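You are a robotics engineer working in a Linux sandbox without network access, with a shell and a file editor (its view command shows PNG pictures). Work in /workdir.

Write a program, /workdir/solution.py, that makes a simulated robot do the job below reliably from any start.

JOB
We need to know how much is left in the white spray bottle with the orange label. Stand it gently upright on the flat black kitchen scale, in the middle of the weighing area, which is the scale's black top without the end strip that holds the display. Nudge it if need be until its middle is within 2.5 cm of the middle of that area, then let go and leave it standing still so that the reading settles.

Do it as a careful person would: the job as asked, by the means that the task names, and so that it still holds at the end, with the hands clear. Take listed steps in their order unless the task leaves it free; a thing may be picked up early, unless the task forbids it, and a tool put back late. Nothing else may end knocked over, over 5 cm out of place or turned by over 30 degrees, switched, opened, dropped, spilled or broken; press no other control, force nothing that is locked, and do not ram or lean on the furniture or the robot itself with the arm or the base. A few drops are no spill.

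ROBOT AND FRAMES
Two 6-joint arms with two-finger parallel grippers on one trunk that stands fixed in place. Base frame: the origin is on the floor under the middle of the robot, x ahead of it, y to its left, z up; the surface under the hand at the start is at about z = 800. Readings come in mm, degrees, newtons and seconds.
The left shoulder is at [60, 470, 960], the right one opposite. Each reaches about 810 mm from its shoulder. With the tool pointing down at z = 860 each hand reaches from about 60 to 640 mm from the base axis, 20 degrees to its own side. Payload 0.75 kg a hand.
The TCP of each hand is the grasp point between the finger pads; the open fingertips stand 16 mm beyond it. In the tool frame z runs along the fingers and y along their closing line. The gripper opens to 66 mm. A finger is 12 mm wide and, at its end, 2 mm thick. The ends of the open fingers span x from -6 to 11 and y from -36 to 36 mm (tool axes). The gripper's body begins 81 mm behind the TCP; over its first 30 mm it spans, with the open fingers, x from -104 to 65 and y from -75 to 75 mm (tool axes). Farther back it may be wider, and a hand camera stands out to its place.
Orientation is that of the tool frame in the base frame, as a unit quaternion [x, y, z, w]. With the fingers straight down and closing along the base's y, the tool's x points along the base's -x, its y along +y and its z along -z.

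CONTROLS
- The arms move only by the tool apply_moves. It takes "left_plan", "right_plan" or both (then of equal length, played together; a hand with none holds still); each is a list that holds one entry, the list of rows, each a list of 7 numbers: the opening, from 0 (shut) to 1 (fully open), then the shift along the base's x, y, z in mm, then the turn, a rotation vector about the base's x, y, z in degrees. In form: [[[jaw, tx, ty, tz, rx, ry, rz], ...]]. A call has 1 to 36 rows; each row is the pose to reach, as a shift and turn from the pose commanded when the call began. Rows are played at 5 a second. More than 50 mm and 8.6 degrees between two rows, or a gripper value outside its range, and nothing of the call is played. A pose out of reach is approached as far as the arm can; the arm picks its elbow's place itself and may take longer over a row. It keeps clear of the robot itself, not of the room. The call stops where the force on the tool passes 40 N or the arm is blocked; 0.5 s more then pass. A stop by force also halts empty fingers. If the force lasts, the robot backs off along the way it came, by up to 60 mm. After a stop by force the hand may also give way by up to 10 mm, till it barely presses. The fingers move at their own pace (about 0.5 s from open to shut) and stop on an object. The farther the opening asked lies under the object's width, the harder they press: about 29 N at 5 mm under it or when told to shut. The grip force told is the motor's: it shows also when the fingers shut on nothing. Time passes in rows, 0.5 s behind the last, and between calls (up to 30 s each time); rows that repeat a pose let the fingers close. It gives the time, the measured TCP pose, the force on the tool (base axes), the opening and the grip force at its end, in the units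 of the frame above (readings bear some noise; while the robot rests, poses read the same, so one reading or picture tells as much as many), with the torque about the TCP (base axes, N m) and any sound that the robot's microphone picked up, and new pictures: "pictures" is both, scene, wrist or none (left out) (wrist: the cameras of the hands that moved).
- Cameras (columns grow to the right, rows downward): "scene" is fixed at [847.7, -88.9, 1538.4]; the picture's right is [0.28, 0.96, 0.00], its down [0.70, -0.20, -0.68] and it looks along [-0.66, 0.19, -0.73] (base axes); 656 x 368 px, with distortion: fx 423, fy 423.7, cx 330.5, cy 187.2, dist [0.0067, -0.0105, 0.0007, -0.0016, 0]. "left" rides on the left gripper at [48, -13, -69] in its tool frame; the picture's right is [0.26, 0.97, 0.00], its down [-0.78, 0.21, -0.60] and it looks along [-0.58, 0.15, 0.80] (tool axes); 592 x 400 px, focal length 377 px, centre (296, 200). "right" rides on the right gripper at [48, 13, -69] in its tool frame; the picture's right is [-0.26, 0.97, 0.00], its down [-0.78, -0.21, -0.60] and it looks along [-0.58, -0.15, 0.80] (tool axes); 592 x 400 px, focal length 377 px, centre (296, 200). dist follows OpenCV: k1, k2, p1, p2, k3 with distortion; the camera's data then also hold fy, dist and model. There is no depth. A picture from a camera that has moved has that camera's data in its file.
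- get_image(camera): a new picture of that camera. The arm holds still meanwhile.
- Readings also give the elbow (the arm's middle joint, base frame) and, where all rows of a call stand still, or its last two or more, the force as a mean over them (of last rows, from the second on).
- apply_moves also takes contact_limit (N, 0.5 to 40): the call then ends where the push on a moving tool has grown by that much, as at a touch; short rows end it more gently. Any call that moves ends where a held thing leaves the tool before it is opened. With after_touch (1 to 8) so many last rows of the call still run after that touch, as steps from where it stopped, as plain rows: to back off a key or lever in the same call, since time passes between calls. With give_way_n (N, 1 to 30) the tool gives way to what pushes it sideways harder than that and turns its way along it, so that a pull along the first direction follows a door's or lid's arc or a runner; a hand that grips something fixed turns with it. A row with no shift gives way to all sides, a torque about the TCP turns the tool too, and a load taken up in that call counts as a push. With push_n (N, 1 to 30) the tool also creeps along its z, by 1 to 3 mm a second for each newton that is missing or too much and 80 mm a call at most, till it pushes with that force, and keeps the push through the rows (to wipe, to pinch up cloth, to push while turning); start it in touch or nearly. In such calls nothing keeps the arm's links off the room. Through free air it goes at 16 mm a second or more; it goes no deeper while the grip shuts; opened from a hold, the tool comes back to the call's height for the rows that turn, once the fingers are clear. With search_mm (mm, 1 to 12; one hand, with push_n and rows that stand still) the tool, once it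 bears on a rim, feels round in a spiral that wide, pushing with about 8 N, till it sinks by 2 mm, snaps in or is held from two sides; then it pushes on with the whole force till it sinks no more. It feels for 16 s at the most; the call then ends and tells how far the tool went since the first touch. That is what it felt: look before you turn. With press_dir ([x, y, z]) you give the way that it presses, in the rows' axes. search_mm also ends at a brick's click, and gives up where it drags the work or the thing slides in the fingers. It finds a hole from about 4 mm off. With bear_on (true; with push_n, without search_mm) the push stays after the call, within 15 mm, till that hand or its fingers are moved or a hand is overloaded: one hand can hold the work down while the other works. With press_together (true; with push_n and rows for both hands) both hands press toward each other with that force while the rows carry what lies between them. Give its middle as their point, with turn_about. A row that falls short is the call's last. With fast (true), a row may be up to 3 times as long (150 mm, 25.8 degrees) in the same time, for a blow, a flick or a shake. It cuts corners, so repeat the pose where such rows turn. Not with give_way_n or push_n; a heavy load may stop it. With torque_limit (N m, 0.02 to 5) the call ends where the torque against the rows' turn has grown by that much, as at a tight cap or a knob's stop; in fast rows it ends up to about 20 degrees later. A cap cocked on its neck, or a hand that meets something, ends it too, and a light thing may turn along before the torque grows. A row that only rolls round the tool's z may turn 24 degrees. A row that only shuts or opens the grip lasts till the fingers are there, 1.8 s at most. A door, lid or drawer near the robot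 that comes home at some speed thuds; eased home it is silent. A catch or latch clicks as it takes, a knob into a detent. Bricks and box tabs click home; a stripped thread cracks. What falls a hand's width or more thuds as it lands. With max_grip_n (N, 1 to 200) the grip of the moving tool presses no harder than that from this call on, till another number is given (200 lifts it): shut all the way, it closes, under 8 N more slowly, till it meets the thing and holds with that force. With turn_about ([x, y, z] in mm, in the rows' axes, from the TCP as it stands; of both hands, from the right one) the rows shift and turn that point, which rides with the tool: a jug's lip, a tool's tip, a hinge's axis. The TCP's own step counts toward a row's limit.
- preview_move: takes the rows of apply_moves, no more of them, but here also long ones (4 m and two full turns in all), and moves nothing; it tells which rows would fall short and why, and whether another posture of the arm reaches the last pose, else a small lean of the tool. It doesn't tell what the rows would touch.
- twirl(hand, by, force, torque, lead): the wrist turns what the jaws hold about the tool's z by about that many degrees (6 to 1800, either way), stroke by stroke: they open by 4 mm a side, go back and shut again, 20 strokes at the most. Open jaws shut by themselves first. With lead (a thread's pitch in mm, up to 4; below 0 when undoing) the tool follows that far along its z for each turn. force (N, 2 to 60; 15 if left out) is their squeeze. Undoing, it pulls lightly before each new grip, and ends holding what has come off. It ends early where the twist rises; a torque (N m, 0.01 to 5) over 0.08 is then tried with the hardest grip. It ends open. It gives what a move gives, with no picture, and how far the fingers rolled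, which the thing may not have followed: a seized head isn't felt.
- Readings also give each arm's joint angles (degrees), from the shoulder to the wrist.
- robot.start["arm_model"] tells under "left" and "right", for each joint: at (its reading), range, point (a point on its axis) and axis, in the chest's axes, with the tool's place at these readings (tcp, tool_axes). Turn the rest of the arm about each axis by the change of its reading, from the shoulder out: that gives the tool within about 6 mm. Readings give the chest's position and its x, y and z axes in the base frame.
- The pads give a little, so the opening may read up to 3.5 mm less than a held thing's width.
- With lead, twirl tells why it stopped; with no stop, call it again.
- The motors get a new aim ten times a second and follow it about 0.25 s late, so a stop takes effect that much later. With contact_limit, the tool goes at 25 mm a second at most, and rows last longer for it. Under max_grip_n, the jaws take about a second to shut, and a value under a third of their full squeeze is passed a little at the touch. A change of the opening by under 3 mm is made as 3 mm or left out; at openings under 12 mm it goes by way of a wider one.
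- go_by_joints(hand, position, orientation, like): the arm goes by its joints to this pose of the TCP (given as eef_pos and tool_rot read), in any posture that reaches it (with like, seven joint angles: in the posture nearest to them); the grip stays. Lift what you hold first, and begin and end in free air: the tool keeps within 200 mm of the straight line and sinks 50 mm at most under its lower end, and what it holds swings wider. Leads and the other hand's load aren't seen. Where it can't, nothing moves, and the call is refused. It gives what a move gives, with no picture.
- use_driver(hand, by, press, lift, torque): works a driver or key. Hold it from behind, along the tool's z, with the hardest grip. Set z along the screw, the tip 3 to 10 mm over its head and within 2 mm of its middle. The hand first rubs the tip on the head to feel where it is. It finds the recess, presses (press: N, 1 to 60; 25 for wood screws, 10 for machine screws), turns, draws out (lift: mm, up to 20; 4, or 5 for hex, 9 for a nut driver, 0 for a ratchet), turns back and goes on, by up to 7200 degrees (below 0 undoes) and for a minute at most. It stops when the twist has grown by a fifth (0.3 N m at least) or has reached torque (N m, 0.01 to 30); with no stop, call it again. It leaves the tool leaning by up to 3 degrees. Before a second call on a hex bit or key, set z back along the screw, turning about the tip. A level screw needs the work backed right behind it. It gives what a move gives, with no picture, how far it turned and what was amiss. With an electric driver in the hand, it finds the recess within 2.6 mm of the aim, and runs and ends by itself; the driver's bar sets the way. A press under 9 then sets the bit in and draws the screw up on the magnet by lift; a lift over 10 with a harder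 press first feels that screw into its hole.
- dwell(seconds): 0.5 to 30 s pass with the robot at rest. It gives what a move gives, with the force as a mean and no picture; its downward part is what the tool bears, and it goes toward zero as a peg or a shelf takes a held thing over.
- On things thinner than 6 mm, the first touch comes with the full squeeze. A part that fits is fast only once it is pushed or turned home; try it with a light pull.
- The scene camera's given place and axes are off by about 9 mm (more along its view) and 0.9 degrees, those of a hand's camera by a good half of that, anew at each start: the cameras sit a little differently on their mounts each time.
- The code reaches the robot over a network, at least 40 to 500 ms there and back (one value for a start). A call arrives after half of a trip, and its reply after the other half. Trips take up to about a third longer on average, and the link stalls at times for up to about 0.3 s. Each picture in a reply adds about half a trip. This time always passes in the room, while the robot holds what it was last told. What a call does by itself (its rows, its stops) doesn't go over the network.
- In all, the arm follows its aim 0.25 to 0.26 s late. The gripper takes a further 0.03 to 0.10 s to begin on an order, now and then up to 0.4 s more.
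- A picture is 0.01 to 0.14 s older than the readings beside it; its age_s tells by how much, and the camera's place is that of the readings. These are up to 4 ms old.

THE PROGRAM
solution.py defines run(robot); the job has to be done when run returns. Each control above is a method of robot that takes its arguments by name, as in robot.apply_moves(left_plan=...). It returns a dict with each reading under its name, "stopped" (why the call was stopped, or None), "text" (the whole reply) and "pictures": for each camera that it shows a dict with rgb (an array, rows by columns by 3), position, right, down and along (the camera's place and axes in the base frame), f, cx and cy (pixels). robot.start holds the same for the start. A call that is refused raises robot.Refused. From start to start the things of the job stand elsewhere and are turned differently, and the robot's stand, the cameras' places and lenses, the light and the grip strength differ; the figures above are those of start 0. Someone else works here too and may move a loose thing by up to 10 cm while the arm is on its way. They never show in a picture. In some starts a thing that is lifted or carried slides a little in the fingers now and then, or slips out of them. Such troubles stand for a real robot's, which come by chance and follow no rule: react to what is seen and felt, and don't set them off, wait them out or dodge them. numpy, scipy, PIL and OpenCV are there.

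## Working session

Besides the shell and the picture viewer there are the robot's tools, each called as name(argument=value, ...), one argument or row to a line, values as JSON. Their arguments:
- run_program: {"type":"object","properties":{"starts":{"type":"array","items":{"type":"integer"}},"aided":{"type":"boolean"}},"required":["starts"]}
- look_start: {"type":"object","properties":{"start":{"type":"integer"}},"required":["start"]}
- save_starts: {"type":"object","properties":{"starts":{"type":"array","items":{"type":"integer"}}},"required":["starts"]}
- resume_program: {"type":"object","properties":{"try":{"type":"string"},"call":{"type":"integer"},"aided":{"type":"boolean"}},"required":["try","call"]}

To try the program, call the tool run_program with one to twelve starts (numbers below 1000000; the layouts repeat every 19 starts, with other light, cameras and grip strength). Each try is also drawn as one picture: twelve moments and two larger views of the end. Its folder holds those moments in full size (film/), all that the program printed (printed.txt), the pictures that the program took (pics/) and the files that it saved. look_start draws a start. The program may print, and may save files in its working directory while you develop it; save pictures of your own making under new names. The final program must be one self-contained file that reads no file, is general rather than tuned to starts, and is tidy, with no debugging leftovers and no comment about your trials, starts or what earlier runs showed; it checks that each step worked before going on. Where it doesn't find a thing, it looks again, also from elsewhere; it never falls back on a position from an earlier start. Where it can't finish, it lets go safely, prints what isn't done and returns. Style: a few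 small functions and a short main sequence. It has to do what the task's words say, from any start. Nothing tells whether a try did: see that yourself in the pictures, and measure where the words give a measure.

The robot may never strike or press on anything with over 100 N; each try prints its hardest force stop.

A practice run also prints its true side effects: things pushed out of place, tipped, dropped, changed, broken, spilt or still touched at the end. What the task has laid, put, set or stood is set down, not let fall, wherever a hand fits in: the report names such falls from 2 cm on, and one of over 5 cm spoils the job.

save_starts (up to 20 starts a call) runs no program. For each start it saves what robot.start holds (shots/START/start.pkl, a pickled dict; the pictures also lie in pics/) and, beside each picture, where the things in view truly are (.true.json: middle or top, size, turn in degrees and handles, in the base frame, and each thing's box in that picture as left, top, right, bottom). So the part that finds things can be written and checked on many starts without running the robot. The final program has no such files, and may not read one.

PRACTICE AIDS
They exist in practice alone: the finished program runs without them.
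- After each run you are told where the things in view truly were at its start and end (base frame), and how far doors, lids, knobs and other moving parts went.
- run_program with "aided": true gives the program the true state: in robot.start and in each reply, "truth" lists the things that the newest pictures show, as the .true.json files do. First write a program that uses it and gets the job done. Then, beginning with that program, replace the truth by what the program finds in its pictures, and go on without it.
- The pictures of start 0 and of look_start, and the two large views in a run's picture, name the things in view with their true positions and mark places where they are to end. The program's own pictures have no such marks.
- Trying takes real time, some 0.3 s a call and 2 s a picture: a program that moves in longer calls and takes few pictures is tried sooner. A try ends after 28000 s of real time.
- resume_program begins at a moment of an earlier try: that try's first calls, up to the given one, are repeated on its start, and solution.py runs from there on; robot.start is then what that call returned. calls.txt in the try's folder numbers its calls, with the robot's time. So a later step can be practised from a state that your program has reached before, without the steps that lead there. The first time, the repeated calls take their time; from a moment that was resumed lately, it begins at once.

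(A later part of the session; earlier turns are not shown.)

run_program(
  starts=[310013,310014,310015,310016,310017,310018,310019,774120,774121,774122,774123,774124],
)

```text
start 310013: the program ran to its end; ended at 75 s after 48 calls; force stops 0; side effects: none; picture: runs/019_start310013/film.png
truly, at the start (base frame, mm): alcohol spray bottle middle [411.0, 121.0, 912.0], turned -90.0 degrees; kitchen scale pan top [353.0, -100.0, 818.0], turned -90.0 degrees; alcohol spray bottle trigger middle [411.0, 152.0, 980.0], turned to -0.0 degrees (shut 0.0, open 20.0); kitchen scale tare button middle [249.0, -155.0, 819.0], slid to -0.0 (shut 0.0, open 2.0); kitchen scale middle [335.0, -100.0, 809.0], turned -90.0 degrees; dial middle [305.0, -320.0, 848.0], turned to 0.0 degrees (shut 0.0, open 355.0); kitchen timer middle [305.0, -320.0, 817.0], turned -90.0 degrees; egg middle [513.0, 357.0, 834.0], turned -167.0 degrees; large foam sheet middle [663.0, 47.0, 807.0], turned -90.0 degrees; brown mushroom middle [689.0, 53.0, 833.0], turned -90.0 degrees; small brown mushroom middle [540.0, 474.0, 821.0], turned -50.0 degrees
truly, at the end (base frame, mm): alcohol spray bottle middle [357.0, -101.0, 930.0], turned -89.0 degrees; alcohol spray bottle trigger middle [356.0, -70.0, 998.0], turned to -0.0 degrees (shut 0.0, open 20.0); dial middle [305.0, -320.0, 848.0], turned to 0.0 degrees (shut 0.0, open 355.0); kitchen scale middle [335.0, -100.0, 809.0], turned -90.0 degrees; kitchen timer middle [305.0, -320.0, 817.0], turned -90.0 degrees; kitchen scale tare button middle [249.0, -155.0, 819.0], slid to -0.0 (shut 0.0, open 2.0)
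truly, parts that move: alcohol spray bottle trigger turns from 0 (shut) to 20 (open) degrees: -0 at the start, -0 to -0 on the way, -0 at the end; kitchen scale tare button slides from 0 (shut) to 2 (open) mm: -0 at the start, -0 to -0 on the way, -0 at the end; dial turns from 0 (shut) to 355 (open) degrees: 0 at the start, 0 to 0 on the way, 0 at the end
Done: the bottle stands 6 mm off the middle.

start 310014: the program ran to its end; ended at 80 s after 52 calls; force stops 0; side effects: none; picture: runs/019_start310014/film.png
truly, at the start (base frame, mm): alcohol spray bottle middle [473.0, 285.0, 912.0], turned -90.0 degrees; kitchen scale pan top [438.0, -47.0, 818.0], turned -90.0 degrees; alcohol spray bottle trigger middle [473.0, 316.0, 980.0], turned to -0.0 degrees (shut 0.0, open 20.0); kitchen scale tare button middle [334.0, -102.0, 819.0], slid to -0.0 (shut 0.0, open 2.0); kitchen scale middle [420.0, -47.0, 809.0], turned -90.0 degrees; dial middle [390.0, -267.0, 848.0], turned to 0.0 degrees (shut 0.0, open 355.0); kitchen timer middle [390.0, -267.0, 817.0], turned -90.0 degrees; egg middle [599.0, 410.0, 834.0], turned -167.0 degrees
truly, at the end (base frame, mm): alcohol spray bottle middle [439.0, -46.0, 930.0], turned -82.0 degrees; alcohol spray bottle trigger middle [435.0, -16.0, 998.0], turned to -0.0 degrees (shut 0.0, open 20.0); dial middle [390.0, -267.0, 848.0], turned to 0.0 degrees (shut 0.0, open 355.0); kitchen timer middle [390.0, -267.0, 817.0], turned -90.0 degrees; kitchen scale middle [420.0, -47.0, 809.0], turned -90.0 degrees; kitchen scale tare button middle [334.0, -102.0, 819.0], slid to -0.0 (shut 0.0, open 2.0)
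truly, parts that move: alcohol spray bottle trigger turns from 0 (shut) to 20 (open) degrees: -0 at the start, -0 to -0 on the way, -0 at the end; kitchen scale tare button slides from 0 (shut) to 2 (open) mm: -0 at the start, -0 to -0 on the way, -0 at the end; dial turns from 0 (shut) to 355 (open) degrees: 0 at the start, 0 to 0 on the way, 0 at the end
Done: the bottle stands 4 mm off the middle.

start 310015: the program ran to its end; ended at 81 s after 54 calls; force stops 0; side effects: none; picture: runs/019_start310015/film.png
truly, at the start (base frame, mm): alcohol spray bottle middle [385.0, 116.0, 912.0], turned -90.0 degrees; kitchen scale pan top [388.0, -89.0, 818.0], turned -90.0 degrees; alcohol spray bottle trigger middle [385.0, 147.0, 980.0], turned to -0.0 degrees (shut 0.0, open 20.0); kitchen scale tare button middle [284.0, -144.0, 819.0], slid to -0.0 (shut 0.0, open 2.0); kitchen scale middle [370.0, -89.0, 809.0], turned -90.0 degrees; dial middle [340.0, -309.0, 848.0], turned to 0.0 degrees (shut 0.0, open 355.0); kitchen timer middle [340.0, -309.0, 817.0], turned -90.0 degrees; large foam sheet middle [699.0, 59.0, 807.0], turned -90.0 degrees; brown mushroom middle [725.0, 65.0, 833.0], turned -90.0 degrees
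truly, at the end (base frame, mm): alcohol spray bottle middle [388.0, -97.0, 930.0], turned -74.0 degrees; kitchen scale pan top [388.0, -89.0, 818.0], turned -90.0 degrees; alcohol spray bottle trigger middle [379.0, -67.0, 998.0], turned to -0.0 degrees (shut 0.0, open 20.0); dial middle [340.0, -309.0, 848.0], turned to 0.0 degrees (shut 0.0, open 355.0); kitchen timer middle [340.0, -309.0, 817.0], turned -90.0 degrees; kitchen scale middle [370.0, -89.0, 809.0], turned -90.0 degrees; kitchen scale tare button middle [284.0, -144.0, 819.0], slid to -0.0 (shut 0.0, open 2.0)
truly, parts that move: alcohol spray bottle trigger turns from 0 (shut) to 20 (open) degrees: -0 at the start, -0 to -0 on the way, -0 at the end; kitchen scale tare button slides from 0 (shut) to 2 (open) mm: -0 at the start, -0 to -0 on the way, -0 at the end; dial turns from 0 (shut) to 355 (open) degrees: 0 at the start, 0 to 0 on the way, 0 at the end
Done: the bottle stands 11 mm off the middle.

start 310016: the program ran to its end; ended at 76 s after 52 calls; force stops 0; side effects: none; picture: runs/019_start310016/film.png
truly, at the start (base frame, mm): alcohol spray bottle middle [482.0, 152.0, 912.0], turned -90.0 degrees; kitchen scale pan top [443.0, -100.0, 818.0], turned -90.0 degrees; kitchen scale tare button middle [339.0, -155.0, 819.0], slid to -0.0 (shut 0.0, open 2.0); lime middle [405.0, 747.0, 824.0]; kiwi middle [332.0, 824.0, 823.0]; kitchen scale middle [425.0, -100.0, 809.0], turned -90.0 degrees; egg cup middle [440.0, 670.0, 831.0], turned -90.0 degrees; dial middle [395.0, -320.0, 848.0], turned to 0.0 degrees (shut 0.0, open 355.0); plum middle [419.0, 829.0, 824.0]; kitchen timer middle [395.0, -320.0, 817.0], turned -90.0 degrees; cereal bowl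 middle [570.0, 775.0, 834.0], turned -90.0 degrees; alcohol spray bottle trigger middle [482.0, 183.0, 980.0], turned to -0.0 degrees (shut 0.0, open 20.0); small brown mushroom middle [633.0, 598.0, 820.0], turned 109.0 degrees
truly, at the end (base frame, mm): alcohol spray bottle middle [441.0, -98.0, 930.0], turned -81.0 degrees; kitchen scale pan top [443.0, -100.0, 818.0], turned -90.0 degrees; alcohol spray bottle trigger middle [437.0, -68.0, 998.0], turned to -0.0 degrees (shut 0.0, open 20.0); dial middle [395.0, -320.0, 848.0], turned to 0.0 degrees (shut 0.0, open 355.0); kitchen timer middle [395.0, -320.0, 817.0], turned -90.0 degrees; kitchen scale middle [425.0, -100.0, 809.0], turned -90.0 degrees; kitchen scale tare button middle [339.0, -155.0, 819.0], slid to -0.0 (shut 0.0, open 2.0)
truly, parts that move: kitchen scale tare button slides from 0 (shut) to 2 (open) mm: -0 at the start, -0 to -0 on the way, -0 at the end; dial turns from 0 (shut) to 355 (open) degrees: 0 at the start, 0 to 0 on the way, 0 at the end; alcohol spray bottle trigger turns from 0 (shut) to 20 (open) degrees: -0 at the start, -0 to -0 on the way, -0 at the end
Done: the bottle stands 3 mm off the middle.

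start 310017: the program ran to its end; ended at 65 s after 49 calls; force stops 0; side effects: none; picture: runs/019_start310017/film.png
truly, at the start (base frame, mm): alcohol spray bottle middle [349.0, 53.0, 912.0], turned -90.0 degrees; kitchen scale pan top [388.0, -183.0, 818.0], turned -90.0 degrees; alcohol spray bottle trigger middle [349.0, 84.0, 980.0], turned to -0.0 degrees (shut 0.0, open 20.0); kitchen scale middle [370.0, -183.0, 809.0], turned -90.0 degrees; kitchen scale tare button middle [284.0, -238.0, 819.0], slid to -0.0 (shut 0.0, open 2.0); dial middle [340.0, -403.0, 848.0], turned to 0.0 degrees (shut 0.0, open 355.0); kitchen timer middle [340.0, -403.0, 817.0], turned -90.0 degrees; egg middle [549.0, 274.0, 834.0], turned -167.0 degrees; large foam sheet middle [699.0, -36.0, 807.0], turned -90.0 degrees; brown mushroom middle [725.0, -30.0, 833.0], turned -90.0 degrees
truly, at the end (base frame, mm): alcohol spray bottle middle [389.0, -179.0, 930.0], turned -86.0 degrees; kitchen scale pan top [388.0, -183.0, 818.0], turned -90.0 degrees; alcohol spray bottle trigger middle [387.0, -149.0, 998.0], turned to -0.0 degrees (shut 0.0, open 20.0); dial middle [340.0, -403.0, 848.0], turned to 0.0 degrees (shut 0.0, open 355.0); kitchen timer middle [340.0, -403.0, 817.0], turned -90.0 degrees; kitchen scale middle [370.0, -183.0, 809.0], turned -90.0 degrees; kitchen scale tare button middle [284.0, -238.0, 819.0], slid to -0.0 (shut 0.0, open 2.0)
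truly, parts that move: alcohol spray bottle trigger turns from 0 (shut) to 20 (open) degrees: -0 at the start, -0 to -0 on the way, -0 at the end; kitchen scale tare button slides from 0 (shut) to 2 (open) mm: -0 at the start, -0 to -0 on the way, -0 at the end; dial turns from 0 (shut) to 355 (open) degrees: 0 at the start, 0 to 0 on the way, 0 at the end
Done: the bottle stands 1 mm off the middle.

start 310018: the program ran to its end; ended at 72 s after 50 calls; force stops 0; side effects: none; picture: runs/019_start310018/film.png
truly, at the start (base frame, mm): alcohol spray bottle middle [369.0, 253.0, 912.0], turned -90.0 degrees; kitchen scale pan top [357.0, -50.0, 818.0], turned -90.0 degrees; alcohol spray bottle trigger middle [369.0, 284.0, 980.0], turned to -0.0 degrees (shut 0.0, open 20.0); kitchen scale tare button middle [253.0, -105.0, 819.0], slid to -0.0 (shut 0.0, open 2.0); kitchen scale middle [339.0, -50.0, 809.0], turned -90.0 degrees; dial middle [309.0, -270.0, 848.0], turned to 0.0 degrees (shut 0.0, open 355.0); kitchen timer middle [309.0, -270.0, 817.0], turned -90.0 degrees; egg middle [518.0, 407.0, 834.0], turned -167.0 degrees
truly, at the end (base frame, mm): alcohol spray bottle middle [361.0, -46.0, 930.0], turned -86.0 degrees; alcohol spray bottle trigger middle [358.0, -16.0, 998.0], turned to -0.0 degrees (shut 0.0, open 20.0); dial middle [309.0, -270.0, 848.0], turned to 0.0 degrees (shut 0.0, open 355.0); kitchen timer middle [309.0, -270.0, 817.0], turned -90.0 degrees; kitchen scale middle [339.0, -50.0, 809.0], turned -90.0 degrees; kitchen scale tare button middle [253.0, -105.0, 819.0], slid to -0.0 (shut 0.0, open 2.0)
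truly, parts that move: alcohol spray bottle trigger turns from 0 (shut) to 20 (open) degrees: -0 at the start, -0 to -0 on the way, -0 at the end; kitchen scale tare button slides from 0 (shut) to 2 (open) mm: -0 at the start, -0 to -0 on the way, -0 at the end; dial turns from 0 (shut) to 355 (open) degrees: 0 at the start, 0 to 0 on the way, 0 at the end
Done: the bottle stands 4 mm off the middle.

start 310019: the program ran to its end; ended at 69 s after 54 calls; force stops 0; side effects: none; picture: runs/019_start310019/film.png
truly, at the start (base frame, mm): alcohol spray bottle middle [353.0, 250.0, 912.0], turned -90.0 degrees; kitchen scale pan top [325.0, -100.0, 818.0], turned -90.0 degrees; alcohol spray bottle trigger middle [353.0, 281.0, 980.0], turned to -0.0 degrees (shut 0.0, open 20.0); egg middle [486.0, 357.0, 834.0], turned -167.0 degrees; small brown mushroom middle [512.0, 474.0, 821.0], turned -50.0 degrees; kitchen scale middle [307.0, -100.0, 809.0], turned -90.0 degrees; kitchen scale tare button middle [221.0, -155.0, 819.0], slid to -0.0 (shut 0.0, open 2.0); small brown mushroom middle [542.0, 510.0, 820.0], turned 42.0 degrees; white mushroom middle [579.0, 505.0, 818.0], turned -132.0 degrees; mushroom punnet middle [537.0, 535.0, 825.0], turned -90.0 degrees; white mushroom middle [557.0, 570.0, 819.0], turned 10.0 degrees; small brown mushroom middle [515.0, 598.0, 820.0], turned 109.0 degrees; dial middle [277.0, -320.0, 848.0], turned to 0.0 degrees (shut 0.0, open 355.0); kitchen timer middle [277.0, -320.0, 817.0], turned -90.0 degrees; brown mushroom middle [662.0, 53.0, 833.0], turned -90.0 degrees; large foam sheet middle [636.0, 47.0, 807.0], turned -90.0 degrees
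truly, at the end (base frame, mm): alcohol spray bottle middle [325.0, -95.0, 930.0], turned -88.0 degrees; alcohol spray bottle trigger middle [324.0, -65.0, 998.0], turned to -0.0 degrees (shut 0.0, open 20.0); dial middle [277.0, -320.0, 848.0], turned to 0.0 degrees (shut 0.0, open 355.0); kitchen scale middle [307.0, -100.0, 809.0], turned -90.0 degrees; kitchen timer middle [277.0, -320.0, 817.0], turned -90.0 degrees; kitchen scale tare button middle [221.0, -155.0, 819.0], slid to -0.0 (shut 0.0, open 2.0)
truly, parts that move: alcohol spray bottle trigger turns from 0 (shut) to 20 (open) degrees: -0 at the start, -0 to -0 on the way, -0 at the end; kitchen scale tare button slides from 0 (shut) to 2 (open) mm: -0 at the start, -0 to -0 on the way, -0 at the end; dial turns from 0 (shut) to 355 (open) degrees: 0 at the start, 0 to 0 on the way, 0 at the end
Done: the bottle stands 1 mm off the middle.

start 774120: the program ran to its end; ended at 66 s after 53 calls; force stops 0; side effects: none; picture: runs/019_start774120/film.png
truly, at the start (base frame, mm): alcohol spray bottle middle [364.0, 275.0, 912.0], turned -90.0 degrees; kitchen scale pan top [334.0, -50.0, 818.0], turned -90.0 degrees; alcohol spray bottle trigger middle [364.0, 306.0, 980.0], turned to -0.0 degrees (shut 0.0, open 20.0); kitchen scale middle [316.0, -50.0, 809.0], turned -90.0 degrees; kitchen scale tare button middle [230.0, -105.0, 819.0], slid to -0.0 (shut 0.0, open 2.0); dial middle [286.0, -270.0, 848.0], turned to 0.0 degrees (shut 0.0, open 355.0); egg middle [495.0, 407.0, 834.0], turned -167.0 degrees; kitchen timer middle [286.0, -270.0, 817.0], turned -90.0 degrees; small brown mushroom middle [521.0, 524.0, 821.0], turned -50.0 degrees; small brown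 mushroom middle [551.0, 560.0, 820.0], turned 42.0 degrees; mushroom punnet middle [546.0, 585.0, 825.0], turned -90.0 degrees; white mushroom middle [588.0, 555.0, 818.0], turned -132.0 degrees; large foam sheet middle [645.0, 97.0, 807.0], turned -90.0 degrees; brown mushroom middle [671.0, 103.0, 833.0], turned -90.0 degrees
truly, at the end (base frame, mm): alcohol spray bottle middle [334.0, -48.0, 930.0], turned -84.0 degrees; alcohol spray bottle trigger middle [331.0, -17.0, 998.0], turned to -0.0 degrees (shut 0.0, open 20.0); dial middle [286.0, -270.0, 848.0], turned to 0.0 degrees (shut 0.0, open 355.0); kitchen timer middle [286.0, -270.0, 817.0], turned -90.0 degrees; kitchen scale middle [316.0, -50.0, 809.0], turned -90.0 degrees; kitchen scale tare button middle [230.0, -105.0, 819.0], slid to -0.0 (shut 0.0, open 2.0)
truly, parts that move: alcohol spray bottle trigger turns from 0 (shut) to 20 (open) degrees: -0 at the start, -0 to -0 on the way, -0 at the end; kitchen scale tare button slides from 0 (shut) to 2 (open) mm: -0 at the start, -0 to -0 on the way, -0 at the end; dial turns from 0 (shut) to 355 (open) degrees: 0 at the start, 0 to 0 on the way, 0 at the end
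Done: the bottle stands 4 mm off the middle.

start 774121: the program ran to its end; ended at 81 s after 50 calls; force stops 0; side effects: none; picture: runs/019_start774121/film.png
truly, at the start (base frame, mm): alcohol spray bottle middle [294.0, 16.0, 912.0], turned -90.0 degrees; kitchen scale pan top [431.0, -150.0, 818.0], turned -90.0 degrees; alcohol spray bottle trigger middle [294.0, 47.0, 980.0], turned to -0.0 degrees (shut 0.0, open 20.0); kitchen scale tare button middle [327.0, -205.0, 819.0], slid to -0.0 (shut 0.0, open 2.0); kitchen scale middle [413.0, -150.0, 809.0], turned -90.0 degrees; dial middle [383.0, -370.0, 848.0], turned to 0.0 degrees (shut 0.0, open 355.0); kitchen timer middle [383.0, -370.0, 817.0], turned -90.0 degrees; egg middle [591.0, 307.0, 834.0], turned -167.0 degrees
truly, at the end (base frame, mm): alcohol spray bottle middle [431.0, -146.0, 930.0], turned -91.0 degrees; alcohol spray bottle trigger middle [431.0, -115.0, 998.0], turned to -0.0 degrees (shut 0.0, open 20.0); dial middle [383.0, -370.0, 848.0], turned to 0.0 degrees (shut 0.0, open 355.0); kitchen timer middle [383.0, -370.0, 817.0], turned -90.0 degrees; kitchen scale middle [413.0, -150.0, 809.0], turned -90.0 degrees; kitchen scale tare button middle [327.0, -205.0, 819.0], slid to -0.0 (shut 0.0, open 2.0)
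truly, parts that move: alcohol spray bottle trigger turns from 0 (shut) to 20 (open) degrees: -0 at the start, -0 to -0 on the way, -0 at the end; kitchen scale tare button slides from 0 (shut) to 2 (open) mm: -0 at the start, -0 to -0 on the way, -0 at the end; dial turns from 0 (shut) to 355 (open) degrees: 0 at the start, 0 to 0 on the way, 0 at the end
Done: the bottle stands 0 mm off the middle.

start 774122: the program ran to its end; ended at 70 s after 55 calls; force stops 0; side effects: none; picture: runs/019_start774122/film.png
truly, at the start (base frame, mm): alcohol spray bottle middle [407.0, 235.0, 912.0], turned -90.0 degrees; kitchen scale pan top [388.0, -134.0, 818.0], turned -90.0 degrees; alcohol spray bottle trigger middle [407.0, 266.0, 980.0], turned to -0.0 degrees (shut 0.0, open 20.0); kitchen scale tare button middle [284.0, -189.0, 819.0], slid to -0.0 (shut 0.0, open 2.0); kitchen scale middle [370.0, -134.0, 809.0], turned -90.0 degrees; egg middle [549.0, 323.0, 834.0], turned -167.0 degrees; dial middle [340.0, -354.0, 848.0], turned to 0.0 degrees (shut 0.0, open 355.0); kitchen timer middle [340.0, -354.0, 817.0], turned -90.0 degrees; small brown mushroom middle [575.0, 440.0, 821.0], turned -50.0 degrees
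truly, at the end (base frame, mm): alcohol spray bottle middle [388.0, -137.0, 930.0], turned -91.0 degrees; kitchen scale pan top [388.0, -134.0, 818.0], turned -90.0 degrees; alcohol spray bottle trigger middle [388.0, -106.0, 998.0], turned to -0.0 degrees (shut 0.0, open 20.0); dial middle [340.0, -354.0, 848.0], turned to 0.0 degrees (shut 0.0, open 355.0); kitchen timer middle [340.0, -354.0, 817.0], turned -90.0 degrees; kitchen scale middle [370.0, -134.0, 809.0], turned -90.0 degrees; kitchen scale tare button middle [284.0, -189.0, 819.0], slid to -0.0 (shut 0.0, open 2.0)
truly, parts that move: alcohol spray bottle trigger turns from 0 (shut) to 20 (open) degrees: -0 at the start, -0 to -0 on the way, -0 at the end; kitchen scale tare button slides from 0 (shut) to 2 (open) mm: -0 at the start, -0 to -0 on the way, -0 at the end; dial turns from 0 (shut) to 355 (open) degrees: 0 at the start, 0 to 0 on the way, 0 at the end
Done: the bottle stands 8 mm off the middle.

start 774123: the program ran to its end; ended at 66 s after 49 calls; force stops 0; side effects: none; picture: runs/019_start774123/film.png
truly, at the start (base frame, mm): alcohol spray bottle middle [258.0, 73.0, 912.0], turned -90.0 degrees; kitchen scale pan top [388.0, -116.0, 818.0], turned -90.0 degrees; alcohol spray bottle trigger middle [258.0, 104.0, 980.0], turned to -0.0 degrees (shut 0.0, open 20.0); kitchen scale tare button middle [284.0, -171.0, 819.0], slid to -0.0 (shut 0.0, open 2.0); kitchen scale middle [370.0, -116.0, 809.0], turned -90.0 degrees; dial middle [340.0, -336.0, 848.0], turned to 0.0 degrees (shut 0.0, open 355.0); kitchen timer middle [340.0, -336.0, 817.0], turned -90.0 degrees
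truly, at the end (base frame, mm): alcohol spray bottle middle [391.0, -115.0, 930.0], turned -85.0 degrees; kitchen scale pan top [388.0, -116.0, 818.0], turned -90.0 degrees; alcohol spray bottle trigger middle [389.0, -84.0, 998.0], turned to -0.0 degrees (shut 0.0, open 20.0); dial middle [340.0, -336.0, 848.0], turned to 0.0 degrees (shut 0.0, open 355.0); kitchen timer middle [340.0, -336.0, 817.0], turned -90.0 degrees; kitchen scale middle [370.0, -116.0, 809.0], turned -90.0 degrees; kitchen scale tare button middle [284.0, -171.0, 819.0], slid to -0.0 (shut 0.0, open 2.0)
truly, parts that move: alcohol spray bottle trigger turns from 0 (shut) to 20 (open) degrees: -0 at the start, -0 to -0 on the way, -0 at the end; kitchen scale tare button slides from 0 (shut) to 2 (open) mm: -0 at the start, -0 to -0 on the way, -0 at the end; dial turns from 0 (shut) to 355 (open) degrees: 0 at the start, 0 to 0 on the way, 0 at the end
Done: the bottle stands 6 mm off the middle.

start 774124: the program ran to its end; ended at 99 s after 58 calls; force stops 0; side effects: none; picture: runs/019_start774124/film.png
truly, at the start (base frame, mm): alcohol spray bottle middle [517.0, 273.0, 912.0], turned -90.0 degrees; kitchen scale pan top [475.0, -100.0, 818.0], turned -90.0 degrees; kitchen scale tare button middle [371.0, -155.0, 819.0], slid to -0.0 (shut 0.0, open 2.0); kitchen scale middle [457.0, -100.0, 809.0], turned -90.0 degrees; alcohol spray bottle trigger middle [517.0, 304.0, 980.0], turned to -0.0 degrees (shut 0.0, open 20.0); dial middle [427.0, -320.0, 848.0], turned to 0.0 degrees (shut 0.0, open 355.0); kitchen timer middle [427.0, -320.0, 817.0], turned -90.0 degrees
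truly, at the end (base frame, mm): alcohol spray bottle middle [476.0, -97.0, 930.0], turned -80.0 degrees; alcohol spray bottle trigger middle [471.0, -67.0, 998.0], turned to -0.0 degrees (shut 0.0, open 20.0); dial middle [427.0, -320.0, 848.0], turned to 0.0 degrees (shut 0.0, open 355.0); kitchen timer middle [427.0, -320.0, 817.0], turned -90.0 degrees; kitchen scale middle [457.0, -100.0, 809.0], turned -90.0 degrees; kitchen scale tare button middle [371.0, -155.0, 819.0], slid to -0.0 (shut 0.0, open 2.0)
truly, parts that move: kitchen scale tare button slides from 0 (shut) to 2 (open) mm: -0 at the start, -0 to -0 on the way, -0 at the end; alcohol spray bottle trigger turns from 0 (shut) to 20 (open) degrees: -0 at the start, -0 to -0 on the way, -0 at the end; dial turns from 0 (shut) to 355 (open) degrees: 0 at the start, 0 to 0 on the way, 0 at the end; egg box lid turns from 0 (shut) to 150 (open) degrees: -0 at the start, -0 to -0 on the way, -0 at the end
Done: the bottle stands 2 mm off the middle.
```

```bash
cd /workdir && cmp dev/sol.py solution.py && echo same; cat runs/01[6-9]_*/printed.txt | sed -E 's/[0-9]+ mm/N mm/' | sort | uniq -c
```

```text
same
     46 Done: the bottle stands N mm off the middle.
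      1 Setback: the bottle slid too far in the fingers.
```

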